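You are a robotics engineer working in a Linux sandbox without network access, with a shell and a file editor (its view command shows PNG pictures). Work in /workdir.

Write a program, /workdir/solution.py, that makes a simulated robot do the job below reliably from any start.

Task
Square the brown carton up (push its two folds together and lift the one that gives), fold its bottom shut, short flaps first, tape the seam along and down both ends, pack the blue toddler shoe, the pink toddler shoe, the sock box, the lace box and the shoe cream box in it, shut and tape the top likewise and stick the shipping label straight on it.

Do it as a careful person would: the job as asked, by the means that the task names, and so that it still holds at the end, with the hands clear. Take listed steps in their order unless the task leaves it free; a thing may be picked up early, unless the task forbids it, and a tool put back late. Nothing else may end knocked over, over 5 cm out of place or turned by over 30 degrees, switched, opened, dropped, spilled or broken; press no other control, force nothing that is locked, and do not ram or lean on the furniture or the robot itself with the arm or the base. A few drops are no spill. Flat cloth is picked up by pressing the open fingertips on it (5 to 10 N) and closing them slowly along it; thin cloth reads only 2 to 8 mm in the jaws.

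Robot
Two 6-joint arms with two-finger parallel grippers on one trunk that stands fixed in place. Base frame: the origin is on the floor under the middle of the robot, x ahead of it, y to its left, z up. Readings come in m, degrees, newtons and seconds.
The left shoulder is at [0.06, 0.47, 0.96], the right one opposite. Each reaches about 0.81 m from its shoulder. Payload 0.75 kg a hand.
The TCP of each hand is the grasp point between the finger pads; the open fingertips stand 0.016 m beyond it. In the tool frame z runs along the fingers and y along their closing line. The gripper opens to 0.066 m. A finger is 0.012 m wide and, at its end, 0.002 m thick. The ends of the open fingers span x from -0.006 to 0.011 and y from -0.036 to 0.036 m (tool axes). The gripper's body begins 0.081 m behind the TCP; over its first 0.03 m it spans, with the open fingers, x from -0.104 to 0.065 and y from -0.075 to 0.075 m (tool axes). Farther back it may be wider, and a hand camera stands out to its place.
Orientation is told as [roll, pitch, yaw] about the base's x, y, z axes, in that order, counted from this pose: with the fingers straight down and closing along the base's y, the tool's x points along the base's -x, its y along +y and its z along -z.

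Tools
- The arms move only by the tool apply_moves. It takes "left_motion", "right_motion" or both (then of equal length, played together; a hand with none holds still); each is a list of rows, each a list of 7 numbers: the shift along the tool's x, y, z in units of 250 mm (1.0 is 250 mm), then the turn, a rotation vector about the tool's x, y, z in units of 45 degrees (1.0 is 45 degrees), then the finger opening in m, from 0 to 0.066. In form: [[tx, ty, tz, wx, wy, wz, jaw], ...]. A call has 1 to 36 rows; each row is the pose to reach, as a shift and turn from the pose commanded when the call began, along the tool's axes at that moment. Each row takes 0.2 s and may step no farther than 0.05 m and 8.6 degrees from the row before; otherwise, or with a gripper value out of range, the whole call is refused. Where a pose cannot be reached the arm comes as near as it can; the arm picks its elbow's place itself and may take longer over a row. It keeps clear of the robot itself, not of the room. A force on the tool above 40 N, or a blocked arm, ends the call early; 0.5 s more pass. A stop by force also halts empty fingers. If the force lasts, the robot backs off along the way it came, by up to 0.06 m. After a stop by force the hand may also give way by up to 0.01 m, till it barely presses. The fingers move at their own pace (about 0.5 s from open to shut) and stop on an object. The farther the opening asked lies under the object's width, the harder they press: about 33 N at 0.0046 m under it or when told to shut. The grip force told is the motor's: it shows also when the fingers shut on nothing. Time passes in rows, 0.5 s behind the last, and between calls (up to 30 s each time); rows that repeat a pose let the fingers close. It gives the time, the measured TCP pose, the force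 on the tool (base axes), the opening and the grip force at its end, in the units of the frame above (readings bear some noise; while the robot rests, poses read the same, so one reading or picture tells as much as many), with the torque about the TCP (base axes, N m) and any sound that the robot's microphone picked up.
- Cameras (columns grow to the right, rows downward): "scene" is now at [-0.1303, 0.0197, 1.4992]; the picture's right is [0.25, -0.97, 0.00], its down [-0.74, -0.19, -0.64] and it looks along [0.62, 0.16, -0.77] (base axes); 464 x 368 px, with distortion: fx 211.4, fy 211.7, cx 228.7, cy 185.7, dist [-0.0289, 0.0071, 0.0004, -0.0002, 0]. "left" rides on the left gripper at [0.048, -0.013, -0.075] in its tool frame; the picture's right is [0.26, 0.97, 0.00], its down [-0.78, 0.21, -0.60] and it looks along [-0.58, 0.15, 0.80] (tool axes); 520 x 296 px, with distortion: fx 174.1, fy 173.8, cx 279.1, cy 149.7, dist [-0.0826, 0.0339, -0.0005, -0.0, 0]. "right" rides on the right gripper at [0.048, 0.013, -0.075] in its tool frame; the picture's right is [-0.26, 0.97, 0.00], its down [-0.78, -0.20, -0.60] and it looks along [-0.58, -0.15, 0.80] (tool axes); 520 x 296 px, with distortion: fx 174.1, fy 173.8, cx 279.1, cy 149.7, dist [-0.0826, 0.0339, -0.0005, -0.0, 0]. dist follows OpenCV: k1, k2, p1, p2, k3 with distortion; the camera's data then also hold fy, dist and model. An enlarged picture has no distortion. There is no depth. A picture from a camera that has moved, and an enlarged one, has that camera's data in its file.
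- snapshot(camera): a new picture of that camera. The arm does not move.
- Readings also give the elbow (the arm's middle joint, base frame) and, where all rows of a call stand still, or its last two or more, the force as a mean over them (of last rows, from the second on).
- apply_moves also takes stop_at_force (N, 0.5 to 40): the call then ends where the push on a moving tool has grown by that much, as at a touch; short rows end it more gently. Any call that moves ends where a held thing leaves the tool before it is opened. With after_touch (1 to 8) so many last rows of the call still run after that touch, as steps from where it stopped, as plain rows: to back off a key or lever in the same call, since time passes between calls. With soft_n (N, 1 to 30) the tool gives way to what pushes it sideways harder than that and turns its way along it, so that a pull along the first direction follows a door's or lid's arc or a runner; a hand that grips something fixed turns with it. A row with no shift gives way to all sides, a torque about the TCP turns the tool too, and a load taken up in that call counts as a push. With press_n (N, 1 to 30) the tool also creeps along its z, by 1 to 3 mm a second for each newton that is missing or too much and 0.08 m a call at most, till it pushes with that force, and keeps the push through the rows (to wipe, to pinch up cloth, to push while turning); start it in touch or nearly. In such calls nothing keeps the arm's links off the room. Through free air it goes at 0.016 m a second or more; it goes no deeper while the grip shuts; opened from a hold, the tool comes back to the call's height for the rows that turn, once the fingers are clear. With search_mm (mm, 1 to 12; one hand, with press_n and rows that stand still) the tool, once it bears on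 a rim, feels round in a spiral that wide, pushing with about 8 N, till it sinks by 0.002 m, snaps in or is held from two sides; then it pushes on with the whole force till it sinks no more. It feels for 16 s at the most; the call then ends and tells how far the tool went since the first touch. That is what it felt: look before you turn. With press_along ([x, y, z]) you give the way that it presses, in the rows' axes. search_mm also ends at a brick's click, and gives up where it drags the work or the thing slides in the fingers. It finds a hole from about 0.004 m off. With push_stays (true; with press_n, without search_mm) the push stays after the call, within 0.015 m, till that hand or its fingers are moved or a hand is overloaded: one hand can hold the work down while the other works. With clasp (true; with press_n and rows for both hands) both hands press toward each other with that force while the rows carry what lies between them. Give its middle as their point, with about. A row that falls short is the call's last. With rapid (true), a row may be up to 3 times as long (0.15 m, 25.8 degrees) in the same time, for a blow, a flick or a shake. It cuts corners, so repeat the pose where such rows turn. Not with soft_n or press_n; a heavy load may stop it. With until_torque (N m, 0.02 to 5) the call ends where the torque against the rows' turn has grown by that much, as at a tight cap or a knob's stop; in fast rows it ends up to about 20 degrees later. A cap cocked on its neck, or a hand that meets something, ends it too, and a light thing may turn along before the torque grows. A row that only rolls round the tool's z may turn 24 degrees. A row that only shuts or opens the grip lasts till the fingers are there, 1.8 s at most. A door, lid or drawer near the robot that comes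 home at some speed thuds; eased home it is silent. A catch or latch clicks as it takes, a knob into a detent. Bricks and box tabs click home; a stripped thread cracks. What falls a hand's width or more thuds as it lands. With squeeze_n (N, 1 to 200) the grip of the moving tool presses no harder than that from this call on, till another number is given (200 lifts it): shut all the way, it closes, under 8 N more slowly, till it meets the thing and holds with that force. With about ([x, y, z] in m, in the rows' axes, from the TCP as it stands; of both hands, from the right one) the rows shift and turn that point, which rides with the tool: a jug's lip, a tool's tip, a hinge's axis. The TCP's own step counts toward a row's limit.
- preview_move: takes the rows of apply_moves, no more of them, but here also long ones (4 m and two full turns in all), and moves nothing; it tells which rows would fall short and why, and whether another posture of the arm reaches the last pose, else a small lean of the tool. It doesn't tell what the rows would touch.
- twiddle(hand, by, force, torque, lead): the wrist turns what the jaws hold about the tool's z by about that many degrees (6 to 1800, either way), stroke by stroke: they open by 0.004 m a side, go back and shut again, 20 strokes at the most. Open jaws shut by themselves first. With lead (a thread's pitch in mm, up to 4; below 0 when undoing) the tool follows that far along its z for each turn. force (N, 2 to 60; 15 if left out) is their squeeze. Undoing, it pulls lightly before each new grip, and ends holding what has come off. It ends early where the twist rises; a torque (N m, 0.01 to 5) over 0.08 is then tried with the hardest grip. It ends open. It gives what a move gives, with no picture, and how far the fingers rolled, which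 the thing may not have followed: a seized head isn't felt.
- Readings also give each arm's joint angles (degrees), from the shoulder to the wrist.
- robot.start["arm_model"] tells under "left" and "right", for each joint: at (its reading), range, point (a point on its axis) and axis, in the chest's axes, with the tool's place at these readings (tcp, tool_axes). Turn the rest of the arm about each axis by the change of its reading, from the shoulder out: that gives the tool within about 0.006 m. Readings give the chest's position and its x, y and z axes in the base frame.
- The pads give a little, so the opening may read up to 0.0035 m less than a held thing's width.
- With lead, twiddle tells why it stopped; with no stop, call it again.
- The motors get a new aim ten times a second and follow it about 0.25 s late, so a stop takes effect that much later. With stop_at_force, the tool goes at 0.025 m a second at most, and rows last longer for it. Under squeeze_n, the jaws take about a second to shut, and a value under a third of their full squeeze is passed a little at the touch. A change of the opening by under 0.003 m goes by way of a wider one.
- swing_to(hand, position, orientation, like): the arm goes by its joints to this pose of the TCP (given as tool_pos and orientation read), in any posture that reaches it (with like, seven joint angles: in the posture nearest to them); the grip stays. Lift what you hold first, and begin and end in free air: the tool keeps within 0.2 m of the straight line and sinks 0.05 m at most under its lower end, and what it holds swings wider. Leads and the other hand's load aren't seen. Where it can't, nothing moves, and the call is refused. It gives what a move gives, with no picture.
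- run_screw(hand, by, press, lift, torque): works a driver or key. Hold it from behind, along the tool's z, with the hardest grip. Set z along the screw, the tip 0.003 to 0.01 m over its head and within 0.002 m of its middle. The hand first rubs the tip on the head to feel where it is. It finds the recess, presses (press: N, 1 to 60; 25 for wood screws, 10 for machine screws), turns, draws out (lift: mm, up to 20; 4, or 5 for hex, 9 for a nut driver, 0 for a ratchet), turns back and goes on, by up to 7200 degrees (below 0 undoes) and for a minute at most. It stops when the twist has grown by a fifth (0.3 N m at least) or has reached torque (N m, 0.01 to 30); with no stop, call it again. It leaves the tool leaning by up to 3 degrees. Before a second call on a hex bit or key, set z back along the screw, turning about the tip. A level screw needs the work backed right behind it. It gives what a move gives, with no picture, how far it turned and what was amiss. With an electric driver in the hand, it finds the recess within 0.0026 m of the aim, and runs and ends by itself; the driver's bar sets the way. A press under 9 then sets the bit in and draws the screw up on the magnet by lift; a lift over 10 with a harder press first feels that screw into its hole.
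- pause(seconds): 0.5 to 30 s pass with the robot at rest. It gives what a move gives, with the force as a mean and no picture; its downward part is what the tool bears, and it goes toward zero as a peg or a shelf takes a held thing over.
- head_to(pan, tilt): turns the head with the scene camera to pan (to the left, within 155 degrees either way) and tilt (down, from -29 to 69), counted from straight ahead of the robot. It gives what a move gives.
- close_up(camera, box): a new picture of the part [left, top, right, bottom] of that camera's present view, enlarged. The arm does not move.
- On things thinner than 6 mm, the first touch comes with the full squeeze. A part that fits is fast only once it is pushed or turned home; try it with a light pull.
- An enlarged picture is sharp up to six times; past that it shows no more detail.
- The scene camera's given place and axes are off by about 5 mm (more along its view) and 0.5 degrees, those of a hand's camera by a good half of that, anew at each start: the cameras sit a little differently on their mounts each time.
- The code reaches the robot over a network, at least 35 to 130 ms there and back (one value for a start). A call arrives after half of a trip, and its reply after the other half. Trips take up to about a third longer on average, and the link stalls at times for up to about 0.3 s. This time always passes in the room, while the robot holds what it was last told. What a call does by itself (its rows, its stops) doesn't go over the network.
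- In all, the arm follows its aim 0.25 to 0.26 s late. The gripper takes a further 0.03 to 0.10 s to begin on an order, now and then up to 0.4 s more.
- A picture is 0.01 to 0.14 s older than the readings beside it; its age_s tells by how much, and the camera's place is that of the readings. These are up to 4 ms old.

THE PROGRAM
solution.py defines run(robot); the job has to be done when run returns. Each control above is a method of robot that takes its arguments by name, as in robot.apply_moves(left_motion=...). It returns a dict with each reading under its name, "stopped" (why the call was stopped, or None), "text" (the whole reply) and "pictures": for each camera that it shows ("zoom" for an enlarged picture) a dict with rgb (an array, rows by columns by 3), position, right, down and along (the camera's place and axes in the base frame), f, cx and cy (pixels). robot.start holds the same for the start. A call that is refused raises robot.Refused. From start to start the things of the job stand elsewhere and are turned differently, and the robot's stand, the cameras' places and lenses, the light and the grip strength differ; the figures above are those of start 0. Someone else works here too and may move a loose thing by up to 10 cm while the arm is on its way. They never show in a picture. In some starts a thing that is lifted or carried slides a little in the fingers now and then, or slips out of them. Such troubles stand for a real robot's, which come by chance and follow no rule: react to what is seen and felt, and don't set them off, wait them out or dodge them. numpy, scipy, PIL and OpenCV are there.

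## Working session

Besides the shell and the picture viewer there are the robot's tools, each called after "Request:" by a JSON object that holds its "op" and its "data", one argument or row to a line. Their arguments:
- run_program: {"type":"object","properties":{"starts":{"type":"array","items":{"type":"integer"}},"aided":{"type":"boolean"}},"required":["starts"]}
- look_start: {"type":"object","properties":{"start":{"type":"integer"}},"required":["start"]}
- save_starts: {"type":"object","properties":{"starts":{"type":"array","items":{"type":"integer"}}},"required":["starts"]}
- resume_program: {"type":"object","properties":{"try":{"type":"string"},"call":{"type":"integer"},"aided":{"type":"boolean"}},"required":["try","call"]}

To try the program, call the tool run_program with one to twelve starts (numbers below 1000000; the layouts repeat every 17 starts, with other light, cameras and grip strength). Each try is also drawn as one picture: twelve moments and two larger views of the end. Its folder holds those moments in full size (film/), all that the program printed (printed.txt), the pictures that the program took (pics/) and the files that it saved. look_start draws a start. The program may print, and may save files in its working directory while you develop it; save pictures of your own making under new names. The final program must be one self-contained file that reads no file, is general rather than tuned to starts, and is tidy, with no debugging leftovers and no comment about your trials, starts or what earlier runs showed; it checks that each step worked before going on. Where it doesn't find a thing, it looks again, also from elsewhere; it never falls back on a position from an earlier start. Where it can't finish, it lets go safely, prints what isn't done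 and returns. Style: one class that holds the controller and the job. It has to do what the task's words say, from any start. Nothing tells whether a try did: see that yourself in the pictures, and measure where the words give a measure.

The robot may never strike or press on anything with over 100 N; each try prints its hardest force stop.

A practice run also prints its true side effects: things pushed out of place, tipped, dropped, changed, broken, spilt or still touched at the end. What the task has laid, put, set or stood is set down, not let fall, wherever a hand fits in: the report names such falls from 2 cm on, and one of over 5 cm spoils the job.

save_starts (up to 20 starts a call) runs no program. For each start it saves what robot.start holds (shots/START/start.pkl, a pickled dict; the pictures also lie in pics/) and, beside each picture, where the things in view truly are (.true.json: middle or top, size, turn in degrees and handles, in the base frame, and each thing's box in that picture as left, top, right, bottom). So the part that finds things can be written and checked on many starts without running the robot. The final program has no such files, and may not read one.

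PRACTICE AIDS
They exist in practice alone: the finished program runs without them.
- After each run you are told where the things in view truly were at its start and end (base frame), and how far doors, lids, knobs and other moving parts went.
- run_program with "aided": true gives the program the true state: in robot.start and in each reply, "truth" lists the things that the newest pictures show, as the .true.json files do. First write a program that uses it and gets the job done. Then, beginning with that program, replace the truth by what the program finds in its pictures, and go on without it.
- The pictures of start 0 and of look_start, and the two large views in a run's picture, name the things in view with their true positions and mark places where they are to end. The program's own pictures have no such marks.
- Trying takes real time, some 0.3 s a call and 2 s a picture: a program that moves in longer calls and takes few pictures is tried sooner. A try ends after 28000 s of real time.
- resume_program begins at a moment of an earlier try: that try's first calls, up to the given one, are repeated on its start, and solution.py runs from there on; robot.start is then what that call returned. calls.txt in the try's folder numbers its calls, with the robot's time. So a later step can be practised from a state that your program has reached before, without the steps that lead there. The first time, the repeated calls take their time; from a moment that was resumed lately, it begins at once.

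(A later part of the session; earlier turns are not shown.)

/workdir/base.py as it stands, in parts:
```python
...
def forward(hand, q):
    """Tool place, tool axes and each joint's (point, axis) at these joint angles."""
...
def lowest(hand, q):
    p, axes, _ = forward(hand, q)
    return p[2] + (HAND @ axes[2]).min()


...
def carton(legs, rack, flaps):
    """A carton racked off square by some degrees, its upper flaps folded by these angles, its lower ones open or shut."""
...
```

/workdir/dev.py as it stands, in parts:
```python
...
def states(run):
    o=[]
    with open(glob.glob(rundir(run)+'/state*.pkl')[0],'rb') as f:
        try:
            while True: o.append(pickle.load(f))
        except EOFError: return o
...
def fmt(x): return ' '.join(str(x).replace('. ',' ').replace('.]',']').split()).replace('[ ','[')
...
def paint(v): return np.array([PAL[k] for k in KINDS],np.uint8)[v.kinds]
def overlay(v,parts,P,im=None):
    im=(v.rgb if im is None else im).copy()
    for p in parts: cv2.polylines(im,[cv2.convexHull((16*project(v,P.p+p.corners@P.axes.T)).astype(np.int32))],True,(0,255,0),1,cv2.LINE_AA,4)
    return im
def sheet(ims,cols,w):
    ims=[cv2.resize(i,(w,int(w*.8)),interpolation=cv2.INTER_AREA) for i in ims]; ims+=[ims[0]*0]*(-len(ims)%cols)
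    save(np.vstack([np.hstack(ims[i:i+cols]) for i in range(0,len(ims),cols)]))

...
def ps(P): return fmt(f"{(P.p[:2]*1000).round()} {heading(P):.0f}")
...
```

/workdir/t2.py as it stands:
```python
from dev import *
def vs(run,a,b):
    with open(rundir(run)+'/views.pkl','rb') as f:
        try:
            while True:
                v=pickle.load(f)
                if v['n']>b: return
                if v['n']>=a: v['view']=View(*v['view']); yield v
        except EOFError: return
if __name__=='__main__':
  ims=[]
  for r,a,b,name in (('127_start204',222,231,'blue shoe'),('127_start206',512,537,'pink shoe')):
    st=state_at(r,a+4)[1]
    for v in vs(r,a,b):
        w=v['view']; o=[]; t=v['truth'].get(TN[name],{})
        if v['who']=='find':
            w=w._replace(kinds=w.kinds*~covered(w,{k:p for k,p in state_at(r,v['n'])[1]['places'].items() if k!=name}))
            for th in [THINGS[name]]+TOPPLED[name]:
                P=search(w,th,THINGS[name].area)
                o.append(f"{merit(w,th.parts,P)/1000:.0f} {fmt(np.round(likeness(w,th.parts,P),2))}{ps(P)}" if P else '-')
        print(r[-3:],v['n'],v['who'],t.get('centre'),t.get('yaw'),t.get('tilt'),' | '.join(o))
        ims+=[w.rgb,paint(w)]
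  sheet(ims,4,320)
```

View /workdir/pics/a.png

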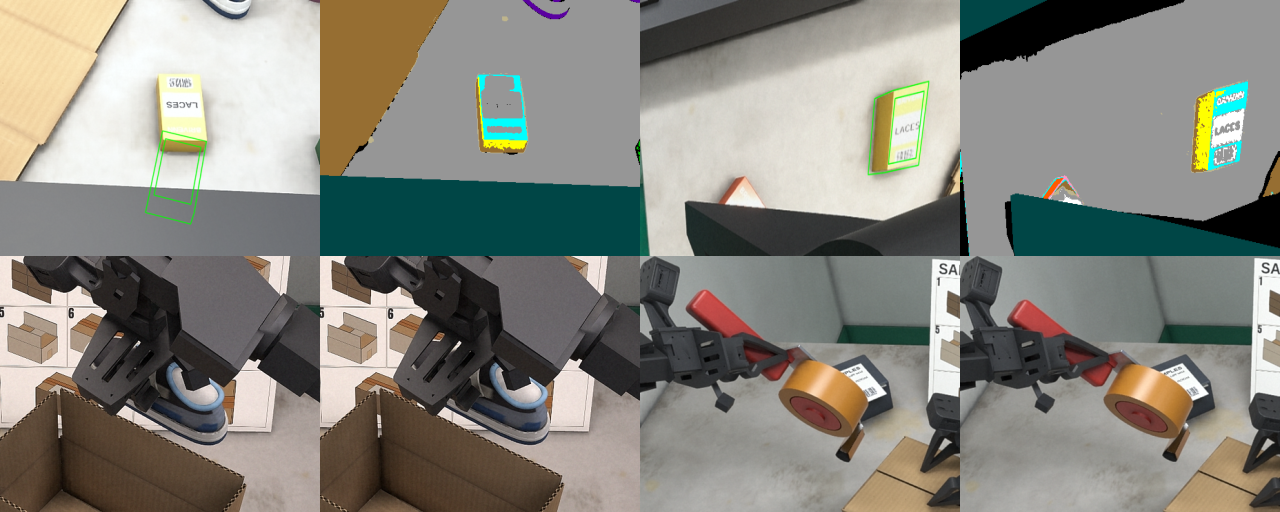

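```bash
cd /workdir; export OMP_NUM_THREADS=1; grep -h -A3 -E "^== 8" runs/12[78]*/log.txt >/dev/null; for d in runs/12[78]_*; do awk '/^== 8 /{f=1} /^== 9 /{f=0} f&&/^ hold/{printf "%s%s,%s ",$5,$6,$7}' $d/log.txt; done; echo; cat > t3.py <<'E'
from dev import *
for r in ('128_start240','128_start241','127_start211','127_start218','128_start242','128_start243'):
    T=states(r); k=0; print(r,max(R['left_finger_force'] for _,_,R in T)); c={}
    for n,d,R in T:
        a=d['aim']['left']; B=d['box']
        if d['held'] and (B.axes.T@a.push)[1]>5:
            top=B.p[2]<0.9; c[top]=c.get(top,0)+1
            if c[top]>(6 if top else 4 if r[-3:] in('240','241') else 0): continue
            p,A,J=forward('left',np.delete(R['left_joint angles'],2)+d['offset']['left'])
            print(fmt(f" {'T' if top else 'B'}{n} rol{(B.axes.T@(p+A@d['held'].p-B.p)*1000).round()} e{(B.axes.T@(p-a.p)*1000).round()} F{(B.axes.T@R['left_wrist_force']).round()} M{(B.axes.T@R['left_wrist_torque']).round(1)} w{R['left_gripper_width']*1000:.1f} RF{(B.axes.T@R['right_wrist_force']).round()}"),R.get('heard',''))
E
python t3.py
```

```text
-3][0.23,0.06] -3][0.22,0.11] -3][0.21,0.09] 15][0.11,0.03] -0][0.21,0.05] -3][0.23,0.12] 8][0.14,0.03] 25][0.19,0.05] 26][0.2,0.05] 24][0.19,0.04] -7][0.23,0.11] -0][0.22,0.08] -3][0.22,0.11] 23][0.16,0.03] 22][0.18,0.02] -4][0.23,0.11] 25][0.18,0.04] 25][0.16,0.04] 142][0.22,0.12] 179][0.23,0.06] 141][0.25,0.1 139][0.23,0.12] 146][0.21,0.12] 140][0.22,0.12] 23][0.17,0.01] 17][0.14,0.04] 26][0.18,0.04] 26][0.18,0.04] 25][0.18,0.04] 
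128_start240 22.7
B404 rol[2 -121 -53] e[9 13 -8] F[6 -9 -4] M[-0.7 -0.1 0.2] w23.5 RF[0 -0 17] rip
B405 rol[2 -119 -34] e[10 13 -8] F[0 -5 -8] M[-0.7 -0.1 0.1] w23.8 RF[-1 -1 17] 
B406 rol[-0 -119 -18] e[8 13 -11] F[1 -5 -8] M[-0.7 -0.1 0.1] w23.8 RF[0 -1 17] rip
B407 rol[1 -118 1] e[9 15 -9] F[1 -5 -7] M[-0.8 -0.2 0.1] w23.8 RF[-1 0 17] 
T712 rol[1 -118 -59] e[10 15 -14] F[5 -9 -5] M[-0.8 0 0.1] w23.8 RF[0 -1 19] rip
T713 rol[2 -116 -39] e[11 15 -13] F[2 -5 -5] M[-0.7 0 0 ] w23.8 RF[-0 -0 19] snap, rip
T714 rol[3 -116 -21] e[12 15 -14] F[1 -4 -8] M[-0.7 -0.1 0 ] w23.8 RF[-1 -0 19] 
T715 rol[3 -116 -4] e[12 14 -15] F[1 -4 -8] M[-0.6 -0.1 0 ] w23.8 RF[0 0 18] 
T726 rol[8 -118 -55] e[11 14 -10] F[5 -12 -5] M[-1 -0.1 0.2] w23.1 RF[-0 0 19] rip
T727 rol[9 -117 -36] e[12 14 -9] F[1 -5 -8] M[-0.8 -0.2 0.1] w23.5 RF[-1 1 19] snap, rip
128_start241 21.9
B403 rol[0 -117 -54] e[8 16 -9] F[5 -7 -3] M[-0.6 -0.1 0.1] w23.2 RF[-0 -1 19] 
B404 rol[-0 -115 -34] e[8 17 -8] F[-1 -2 -6] M[-0.6 -0.1 0.1] w23.2 RF[-0 1 19] 
B415 rol[5 -113 -54] e[9 19 -9] F[6 -9 -2] M[-0.8 -0.1 0.1] w23.2 RF[0 1 19] 
B416 rol[5 -111 -34] e[10 21 -7] F[-0 -4 -9] M[-0.9 -0.2 0 ] w23.2 RF[-0 0 19] rip
T714 rol[2 -118 -57] e[10 16 -11] F[4 -10 -4] M[-0.7 0.1 0.2] w23.2 RF[1 0 19] 
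T715 rol[3 -113 -38] e[12 18 -12] F[0 -3 -7] M[-0.6 -0.1 0 ] w23.5 RF[0 0 19] 
T726 rol[7 -112 -57] e[13 19 -13] F[5 -10 -3] M[-0.7 0 0.1] w22.9 RF[0 0 18] rip
T727 rol[7 -109 -40] e[13 19 -15] F[-0 -4 -7] M[-0.7 -0.2 0.1] w23.2 RF[1 1 20] 
T728 rol[8 -110 -19] e[14 19 -13] F[3 -7 -4] M[-0.4 -0.1 0.1] w23.2 RF[0 0 19] 
T729 rol[9 -109 -3] e[15 20 -14] F[-1 -2 -7] M[-0.7 -0.1 0.1] w23.2 RF[-0 -0 19] 
127_start211 22.8
T723 rol[8 -122 -48] e[12 13 -2] F[3 -9 -4] M[-0.6 0.1 0.2] w23.2 RF[-1 -1 20] 
T724 rol[9 -120 -30] e[14 13 -3] F[-0 -4 -8] M[-0.6 -0.1 0 ] w23.2 RF[-1 -1 20] rip
T725 rol[7 -120 -13] e[13 13 -4] F[1 -5 -7] M[-0.7 -0.2 0 ] w23.2 RF[-0 0 21] 
T726 rol[12 -115 12] e[16 16 2] F[3 -5 -2] M[-0.1 0.1 0.1] w23.2 RF[-1 -1 21] 
T737 rol[4 -121 -54] e[8 12 -9] F[5 -12 -5] M[-1 -0.1 0.1] w22.4 RF[-0 -1 20] rip
T738 rol[4 -119 -36] e[9 11 -10] F[-0 -6 -8] M[-1 -0.1 0.1] w23.2 RF[-0 -0 20] snap, rip
127_start218 25.6
T789 rol[2 -125 -54] e[9 11 -8] F[5 -12 -5] M[-0.9 -0.1 0.1] w23.8 RF[0 0 18] rip, snap, rip
T790 rol[2 -123 -36] e[9 11 -8] F[-1 -6 -8] M[-0.9 -0.1 0.1] w24.0 RF[-1 -0 19] snap, rip
T791 rol[2 -122 -17] e[9 11 -8] F[1 -6 -7] M[-1 -0.1 0 ] w24.0 RF[-0 0 19] rip
T792 rol[2 -122 1] e[9 12 -8] F[-1 -5 -7] M[-0.9 -0.1 0.1] w24.0 RF[0 1 19] rip
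128_start242 33.7
T673 rol[-0 -123 -54] e[7 10 -8] F[6 -11 -6] M[-1.1 0.1 0.1] w23.2 RF[0 0 21] rip
T674 rol[-1 -121 -38] e[7 12 -11] F[1 -5 -8] M[-1 -0.2 0.1] w23.4 RF[1 -0 20] snap, rip
T675 rol[-0 -121 -20] e[8 12 -12] F[1 -5 -8] M[-1 -0.2 0 ] w23.4 RF[-0 0 20] rip
T676 rol[-0 -121 -2] e[8 11 -12] F[-0 -5 -8] M[-0.9 -0.2 0 ] w23.4 RF[-0 0 19] rip
128_start243 26.6
T704 rol[1 -130 -52] e[6 6 -6] F[4 -11 -5] M[-1 0 0] w23.0 RF[-1 -1 20] rip
T705 rol[2 -128 -37] e[7 6 -9] F[-1 -6 -7] M[-0.9 -0.1 0 ] w23.4 RF[-1 -0 20] rip
T706 rol[2 -128 -17] e[7 7 -9] F[0 -6 -7] M[-0.9 -0 0 ] w23.4 RF[-0 1 19] 
T707 rol[4 -126 5] e[8 8 -4] F[-0 -4 -5] M[-0.6 0 0.1] w23.4 RF[1 0 20] rip
```

```bash
cd /workdir; export OMP_NUM_THREADS=1; cat > t4.py <<'E'
from dev import *
from t2 import vs
ims=[]; S={s[0]:s for s in states('128_start250')}
for v in vs('128_start250',530,612):
    if v['who']=='find_box': d=S[v['n']][1]; print(v['n'],ps(d['box']),d['flaps'].round()); ims+=[overlay(v['view'],carton(True,0,d['flaps']),d['box']),paint(v['view'])]
ims=ims[:4]
for r,a,b in (('128_start240',700,740),('128_start241',700,740)):
  S={s[0]:s for s in states(r)}
  for v in vs(r,a,b):
    if v['who']=='find_box': d=S[v['n']][1]; print(v['n'],ps(d['box']),d['flaps'].round()); im=overlay(v['view'],carton(False,0,d['flaps']),d['box'])
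    if v['who']=='find_roller': g=v['view'].rgb
  ims+=[im,g]
sheet(ims,4,400)
w=[v for v in vs('128_start254',177,177)][0]['view']; b=states('128_start254')[-1][1]['bench']; print(b)
m=w.kinds==1; rel=np.minimum(w.rgb/b,253/b.max()).astype('f'); print(np.percentile(cv2.cvtColor(rel,cv2.COLOR_RGB2HSV)[m],[5,50,95],axis=0))
E
python t4.py
```

```text
536 [345 102] -48 [90. 90. 93. 93.]
587 [336 91] -50 [ 43.  30. -25. -16.]
595 [338 90] -50 [ 44.  31. -27. -16.]
607 [338 93] -51 [93. 30. 85. 65.]
705 [368 89] -26 [94. 94. 91. 93.]
719 [368 89] -26 [91. 94. 91. 91.]
733 [368 89] -26 [91. 95. 91. 90.]
707 [366 93] -25 [89. 95. 89. 88.]
719 [366 93] -25 [93. 94. 91. 92.]
733 [366 93] -25 [91. 94. 90. 94.]
[241. 242. 236.]
[[60.     0.197  1.045]
 [60.     0.218  1.045]
 [61.044  0.25   1.045]]
```

View /workdir/pics/a.png

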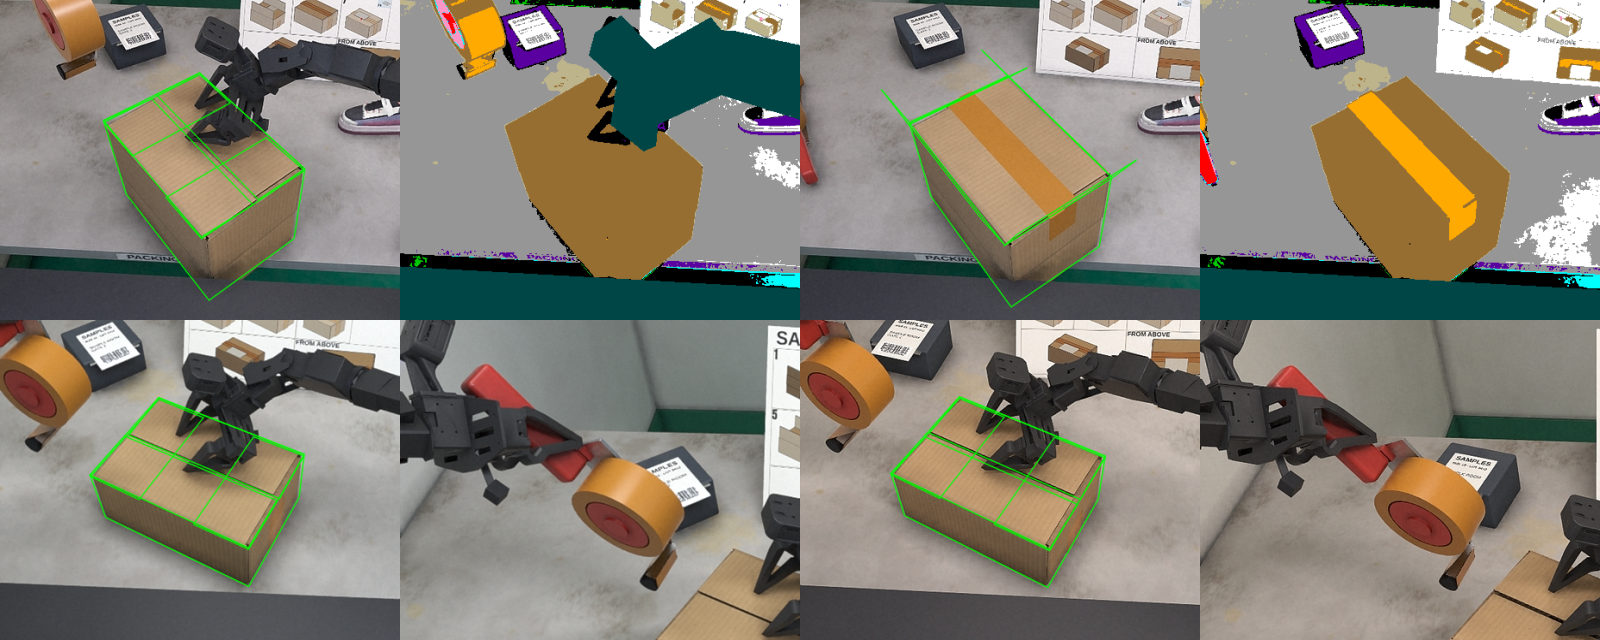

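```bash
cd /workdir; export OMP_NUM_THREADS=1; cat > t3.py <<'E'
from dev import *
for r in ('128_start240','128_start241','127_start211'):
    T=states(r); print(r); o=''; last=-9
    for n,d,R in T:
        a=d['aim']['left']; B=d['box']
        if d['held'] and (f:=(B.axes.T@a.push)[1])>5:
            p,A,J=forward('left',np.delete(R['left_joint angles'],2)+d['offset']['left']); rol=(B.axes.T@(p+A@d['held'].p-B.p)*1000).round()
            if n>last+1: o+=f"\n{'T' if B.p[2]<0.9 else 'B'}{n} f{f:.1f} h{(d['held'].p[::2]*1000).round()} x{rol[0]:.0f}:"
            last=n; o+=f" {rol[1:]}M{-(B.axes.T@R['left_wrist_torque'])[0]:.2f}w{R['left_gripper_width']*1000:.1f}"+''.join(w.strip()[0] for w in R.get('heard','-').split(',')).upper()
    print('\n'.join(fmt(l) for l in o.split('\n')))
S={s[0]:s for s in states('128_start240')}
for n in range(741,753):
    _,d,R=S[n]; q=np.delete(R['left_joint angles'],2)+d['offset']['left']; p,A,_=forward('left',q); print(fmt(f"{n} q{q.round()} p{(p*1000).round()} rol{((p+A@d['held'].p)*1000).round()} F{np.round(R['left_wrist_force'])} low{lowest('left',q):.3f}"))
print(S[751][2]['stopped'],ps(d['places']['tape gun']))
E
python t3.py
```

```text
128_start240

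B404 f7.5 h[148 116] x2: [-121 -53]M0.70w23.5R [-119 -34]M0.71w23.8- [-119 -18]M0.70w23.8R [-118 1]M0.80w23.8-
T712 f7.5 h[147 120] x1: [-118 -59]M0.79w23.8R [-116 -39]M0.72w23.8SR [-116 -21]M0.71w23.8- [-116 -4]M0.63w23.8-
T726 f8.5 h[142 133] x8: [-118 -55]M0.96w23.1R [-117 -36]M0.85w23.5SR [-117 -19]M0.81w23.5- [-116 2]M0.59w23.5-
T740 f5.0 h[151 128] x18: [-134 -56]M0.55w21.8- [-132 -56]M0.45w21.8- [-132 -56]M0.45w21.8- [-132 -55]M0.46w21.8- [-130 -55]M0.43w21.8- [-130 -55]M0.42w21.8-
T801 f7.5 h[142 128] x3: [-120 -55]M0.82w23.5RSR [-119 -36]M0.67w23.5SR [-118 -18]M0.65w23.5- [-119 1]M0.59w23.5-
T815 f8.5 h[142 133] x6: [-119 -55]M0.93w23.1R [-117 -54]M0.92w23.5- [-122 -30]M0.32w22.8SR [-121 -11]M0.37w22.8- [-117 8]M0.11w22.4-
T830 f7.5 h[152 127] x19: [-136 -50]M0.41w21.8R [-131 -30]M0.36w21.8- [-131 -11]M0.35w21.8- [-123 9]M0.09w21.8-
T844 f9.0 h[156 127] x-13: [-128 -47]M0.41w21.8- [-127 -29]M0.44w21.8-
T856 f11.0 h[162 127] x3: [-126 -48]M0.93w20.4R [-122 -29]M0.75w20.7- [-122 -10]M0.77w20.7- [-117 11]M0.38w20.1-
T931 f7.5 h[146 122] x4: [-122 -56]M0.65w23.5R [-119 -40]M0.65w23.5SR [-119 -20]M0.71w23.5- [-119 -1]M0.68w23.5-
T945 f8.5 h[142 133] x11: [-121 -51]M0.86w22.8R [-119 -51]M1.02w23.1- [-122 -32]M0.40w22.8- [-123 -13]M0.40w22.8- [-119 6]M0.13w22.4-
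T960 f7.5 h[151 127] x17: [-137 -48]M0.48w21.8R [-131 -31]M0.43w21.8- [-131 -11]M0.37w21.8- [-123 7]M0.08w21.8-
T974 f9.0 h[153 129] x-16: [-127 -49]M0.46w21.8- [-126 -31]M0.48w21.8-
T986 f11.0 h[159 127] x2: [-127 -47]M0.94w21.1R [-124 -30]M0.86w21.1- [-124 -11]M0.81w21.4- [-118 10]M0.51w20.7-
128_start241

B403 f7.5 h[134 137] x0: [-117 -54]M0.61w23.2- [-115 -34]M0.55w23.2-
B415 f8.5 h[140 136] x5: [-113 -54]M0.80w23.2- [-111 -34]M0.91w23.2R [-112 -14]M0.85w23.2R [-111 10]M0.61w23.2R
T714 f7.5 h[132 136] x2: [-118 -57]M0.68w23.2- [-113 -38]M0.55w23.5-
T726 f8.5 h[141 139] x7: [-112 -57]M0.71w22.9R [-109 -40]M0.74w23.2- [-110 -19]M0.39w23.2- [-109 -3]M0.75w23.2-
T740 f7.5 h[148 139] x19: [-129 -59]M0.48w21.7- [-128 -59]M0.46w21.7- [-128 -59]M0.43w21.7- [-127 -58]M0.41w21.7- [-127 -58]M0.47w21.7-
T808 f7.5 h[133 136] x2: [-119 -56]M0.69w23.2- [-114 -38]M0.63w23.2-
T820 f8.5 h[138 139] x10: [-113 -56]M0.66w23.2R [-110 -54]M0.80w23.5- [-121 -32]M0.13w22.6- [-122 -12]M0.17w22.3- [-121 8]M0.06w22.3-
T835 f7.5 h[146 137] x18: [-134 -49]M0.27w21.7- [-132 -30]M0.23w21.7-
T847 f9.0 h[149 137] x-16: [-134 -49]M0.33w21.7- [-129 -30]M0.41w21.7-
T859 f11.0 h[154 136] x2: [-123 -48]M0.52w22.0- [-118 -30]M0.43w22.0-
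T924 f7.5 h[134 135] x2: [-118 -55]M0.63w23.2- [-113 -37]M0.64w23.5-
T936 f8.5 h[136 137] x8: [-115 -57]M0.62w23.5- [-109 -38]M0.55w23.8R [-110 -18]M0.50w23.5- [-111 5]M0.41w23.5-
T950 f7.5 h[144 136] x19: [-128 -58]M0.52w22.0- [-128 -57]M0.52w22.0- [-127 -57]M0.54w22.0- [-126 -57]M0.50w22.0- [-126 -57]M0.46w22.0- [-126 -56]M0.53w22.0- [-126 -56]M0.53w22.0- [-125 -56]M0.47w22.0- [-124 -56]M0.45w22.0- [-124 -55]M0.46w22.0- [-124 -55]M0.44w22.0-
T1024 f7.5 h[135 134] x3: [-119 -56]M0.62w22.9R [-115 -41]M0.53w23.2- [-115 -20]M0.48w23.2- [-115 -1]M0.67w23.2-
T1038 f8.5 h[143 129] x5: [-112 -55]M0.85w22.9R [-113 -55]M0.95w22.9- [-113 -55]M0.92w22.9- [-101 -52]M0.28w22.6- [-101 -52]M0.33w22.6- [-100 -52]M0.32w22.6-
127_start211

B428 f7.5 h[148 119] x-4: [-128 -53]M0.91w23.6R [-128 -35]M0.94w23.6- [-127 -15]M1.00w23.6R [-127 2]M0.96w23.6R
T723 f7.5 h[153 119] x8: [-122 -48]M0.63w23.2- [-120 -30]M0.57w23.2R [-120 -13]M0.70w23.2- [-115 12]M0.09w23.2-
T737 f8.5 h[154 125] x4: [-121 -54]M1.05w22.4R [-119 -36]M0.97w23.2SR [-118 -19]M0.86w23.2R [-118 -0]M0.88w23.2R
T847 f7.5 h[149 120] x-1: [-120 -53]M0.80w23.6R [-120 -36]M0.77w23.6- [-120 -16]M0.72w23.6SR [-121 2]M0.68w23.6-
741 q[79 36 62 -46 60 59] p[299 -99 987] rol[327 -38 799] F[0 -6 -5] low0.963
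742 q[79 36 62 -46 60 59] p[299 -99 987] rol[327 -38 799] F[-0 -7 -6] low0.963
743 q[79 36 62 -46 60 59] p[299 -99 989] rol[328 -38 800] F[-0 -7 -5] low0.964
744 q[79 36 63 -46 60 59] p[300 -98 989] rol[329 -37 800] F[-0 -6 -4] low0.964
745 q[79 36 63 -46 60 59] p[300 -98 989] rol[329 -37 800] F[0 -7 -4] low0.964
746 q[80 37 35 -38 77 43] p[286 -104 1124] rol[312 -55 931] F[-2 10 -8] low1.101
747 q[22 -26 122 21 39 -11] p[383 295 1095] rol[371 286 895] F[3 -3 -4] low1.069
748 q[22 -26 122 21 39 -11] p[382 294 1095] rol[370 285 895] F[2 -2 -4] low1.069
749 q[22 -26 122 21 39 -11] p[382 294 1095] rol[372 284 895] F[2 -2 -4] low1.069
750 q[-4 18 88 12 98 -158] p[421 457 967] rol[519 467 793] F[-6 1 -5] low0.946
751 q[11 29 132 -120 26 -22] p[466 465 756] rol[654 533 768] F[-2 -0 2] low0.738
752 q[11 29 132 -120 26 -22] p[467 465 757] rol[655 533 768] F[-1 1 2] low0.739
stopped in row 29 (left hand): the force on the tool passed its limit at 40 N (the readings are from after the stop); the commanded pose is now the measured one [508 541] 29
```

```bash
cd /workdir && wc -l base.py && grep -n "    def " base.py
```

```text
1778 base.py
290:    def score(x):
293:    def climb(x):
485:    def rank(match):
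533:    def __init__(self, robot):
553:    def call(self, name, **arguments):
560:    def as_read(self, hand):
564:    def joints(self, hand):
567:    def measured(self, hand):
570:    def tip_of(self, hand):
573:    def width(self, hand):
576:    def order(self, hand, q, sense, pose):
580:    def settle(self, *hands):
588:    def realign(self, hand):
598:    def posture(self, hand):
603:    def swing(self, bend=0, **poses):
618:    def move(self, left=None, right=None, step=0.025, spin=5.5, hold=0, **options):
635:    def play(self, ways, **options):
650:    def row(self, hand, pose, order):
655:    def send(self, orders, **options):
679:    def grip(self, hand, jaw, **options):
682:    def shifted(self, hand, shift, **changes):
685:    def park(self, *hands):
691:    def look(self, point, width, camera="scene"):
693:        def placed(picture):
714:    def fingertip(self, hand):
726:    def show_fingertips(self, hand, room):
752:    def calibrate(self):
760:        def unpack(x):
763:        def misses(x):
779:    def outlooks(self, name):
781:        def from_above(point, height):
804:    def screened(self, name, place):
809:    def find(self, name):
810:        def without_others(view):
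829:    def find_tube(self):
834:        def model(x):
842:    def find_box(self, *foldings):
847:        def attempt(folded):
848:            def model(x):
861:    def approach(self, hand, name, go_to):
880:    def draw(self, hand, name, top, pull=None):
882:        def on_top(shift, force=0):
895:    def holding(self, name, place, hold, up=0, jaw=None):
900:    def tightness(self, name, place, hold, others):
905:    def awkwardness(self, name, place, hold, others):
912:    def best_hold(self, name, place):
918:    def find_in_reach(self, name):
935:    def pick(self, name):
936:        def go_to(place):
952:    def check_hold(self):
960:            def model(x):
968:    def set_down(self, place, hold, sweep=0):
978:    def work_room(self):
989:    def spots(self, name, hold, view):
1006:    def plan_room(self, names):
1026:    def put_aside(self, *names):
1039:    def make_room(self):
1048:    def lies_outside(self, name):
1053:    def pack(self, name, roll):
1072:        def inside(roll, up, inward=0, aside=0):
1102:    def racking_place(self):
1106:    def opening_place(self):
1108:        def give(hand, pose):
1118:    def on_folds(self, fold, angle, force=0, out=0, up=0):
1136:    def move_folds(self, *way, step=0.006):
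1139:    def resting(self, hand, force):
1143:    def take_folds(self):
1145:        def height(hand):
1175:    def open_folds(self):
1193:    def square_up(self):
1223:    def stand_up(self):
1230:        def pinch(t, jaw, out=0, up=0):
1252:    def slide(self, goal):
1254:        def pinch(place, up, jaw):
1270:    def turn_over(self):
1278:        def clasp(place, roll, pitch, force=0, out=0, up=0):
1304:    def on_short_flap(self, box, out, x, angle, reach, force=0, up=0):
1311:    def on_short_flaps(self, box, *fold):
1315:    def astride_corner(self, box, roll, *fold):
1321:    def on_long_flap(self, hand, x, z, inward=0, down=0):
1326:    def fold_long_flaps(self, *hands):
1327:        def on_flaps(*touch):
1330:        def behind():
1344:    def spread_long_flaps(self):
1346:        def astride(angles, reach, jaw):
1360:    def fold_all_flaps(self):
1387:    def shut(self):
1408:    def gun_tilted(self, gun, angle, back, up=0, borne=0.7):
1415:    def gun_at(self, y, z, lean, push=(0, 0), x=0, yaw=0, cant=14):
1425:    def roller(self):
1429:    def find_roller(self):
1436:        def model(x):
1445:    def grip_gun(self, grip, slant):
1446:        def over(gun, up):
1449:        def go_to(gun):
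1460:    def slide_gun(self, goal):
1462:        def twist(slant):
1486:    def right_gun(self):
1508:    def put_gun_back(self):
1512:    def fetch_gun(self):
1522:    def lay_gun_down(self):
1541:    def roll(self, *way, step=0.007):
1547:    def tape_near_end(self):
1549:        def up_to(z, push, out=0):
1572:    def press_on(self, way, push, x):
1574:        def landing(point):
1592:    def lay_strip(self):
1609:    def check_strip(self):
1622:    def seal(self):
1636:    def draw_aside(self):
1638:        def on_top(place, up, force=0):
1652:    def label_spot(self):
1656:    def dab(self, label, x, y, up, force=0):
1659:    def stick_label(self):
1661:        def pinch(place, x, z, pitch, jaw=0):
1664:        def go_to(label):
1668:        def on_feeder(x):
1671:        def in_hand(x):
1695:    def press_label(self):
1711:    def let_go(self):
1713:        def lower():
1717:        def put_back():
1723:        def free():
1726:        def release(up):
1741:    def steps(self):
1759:    def attempt(self, words, method, *arguments):
1770:    def run(self):
```

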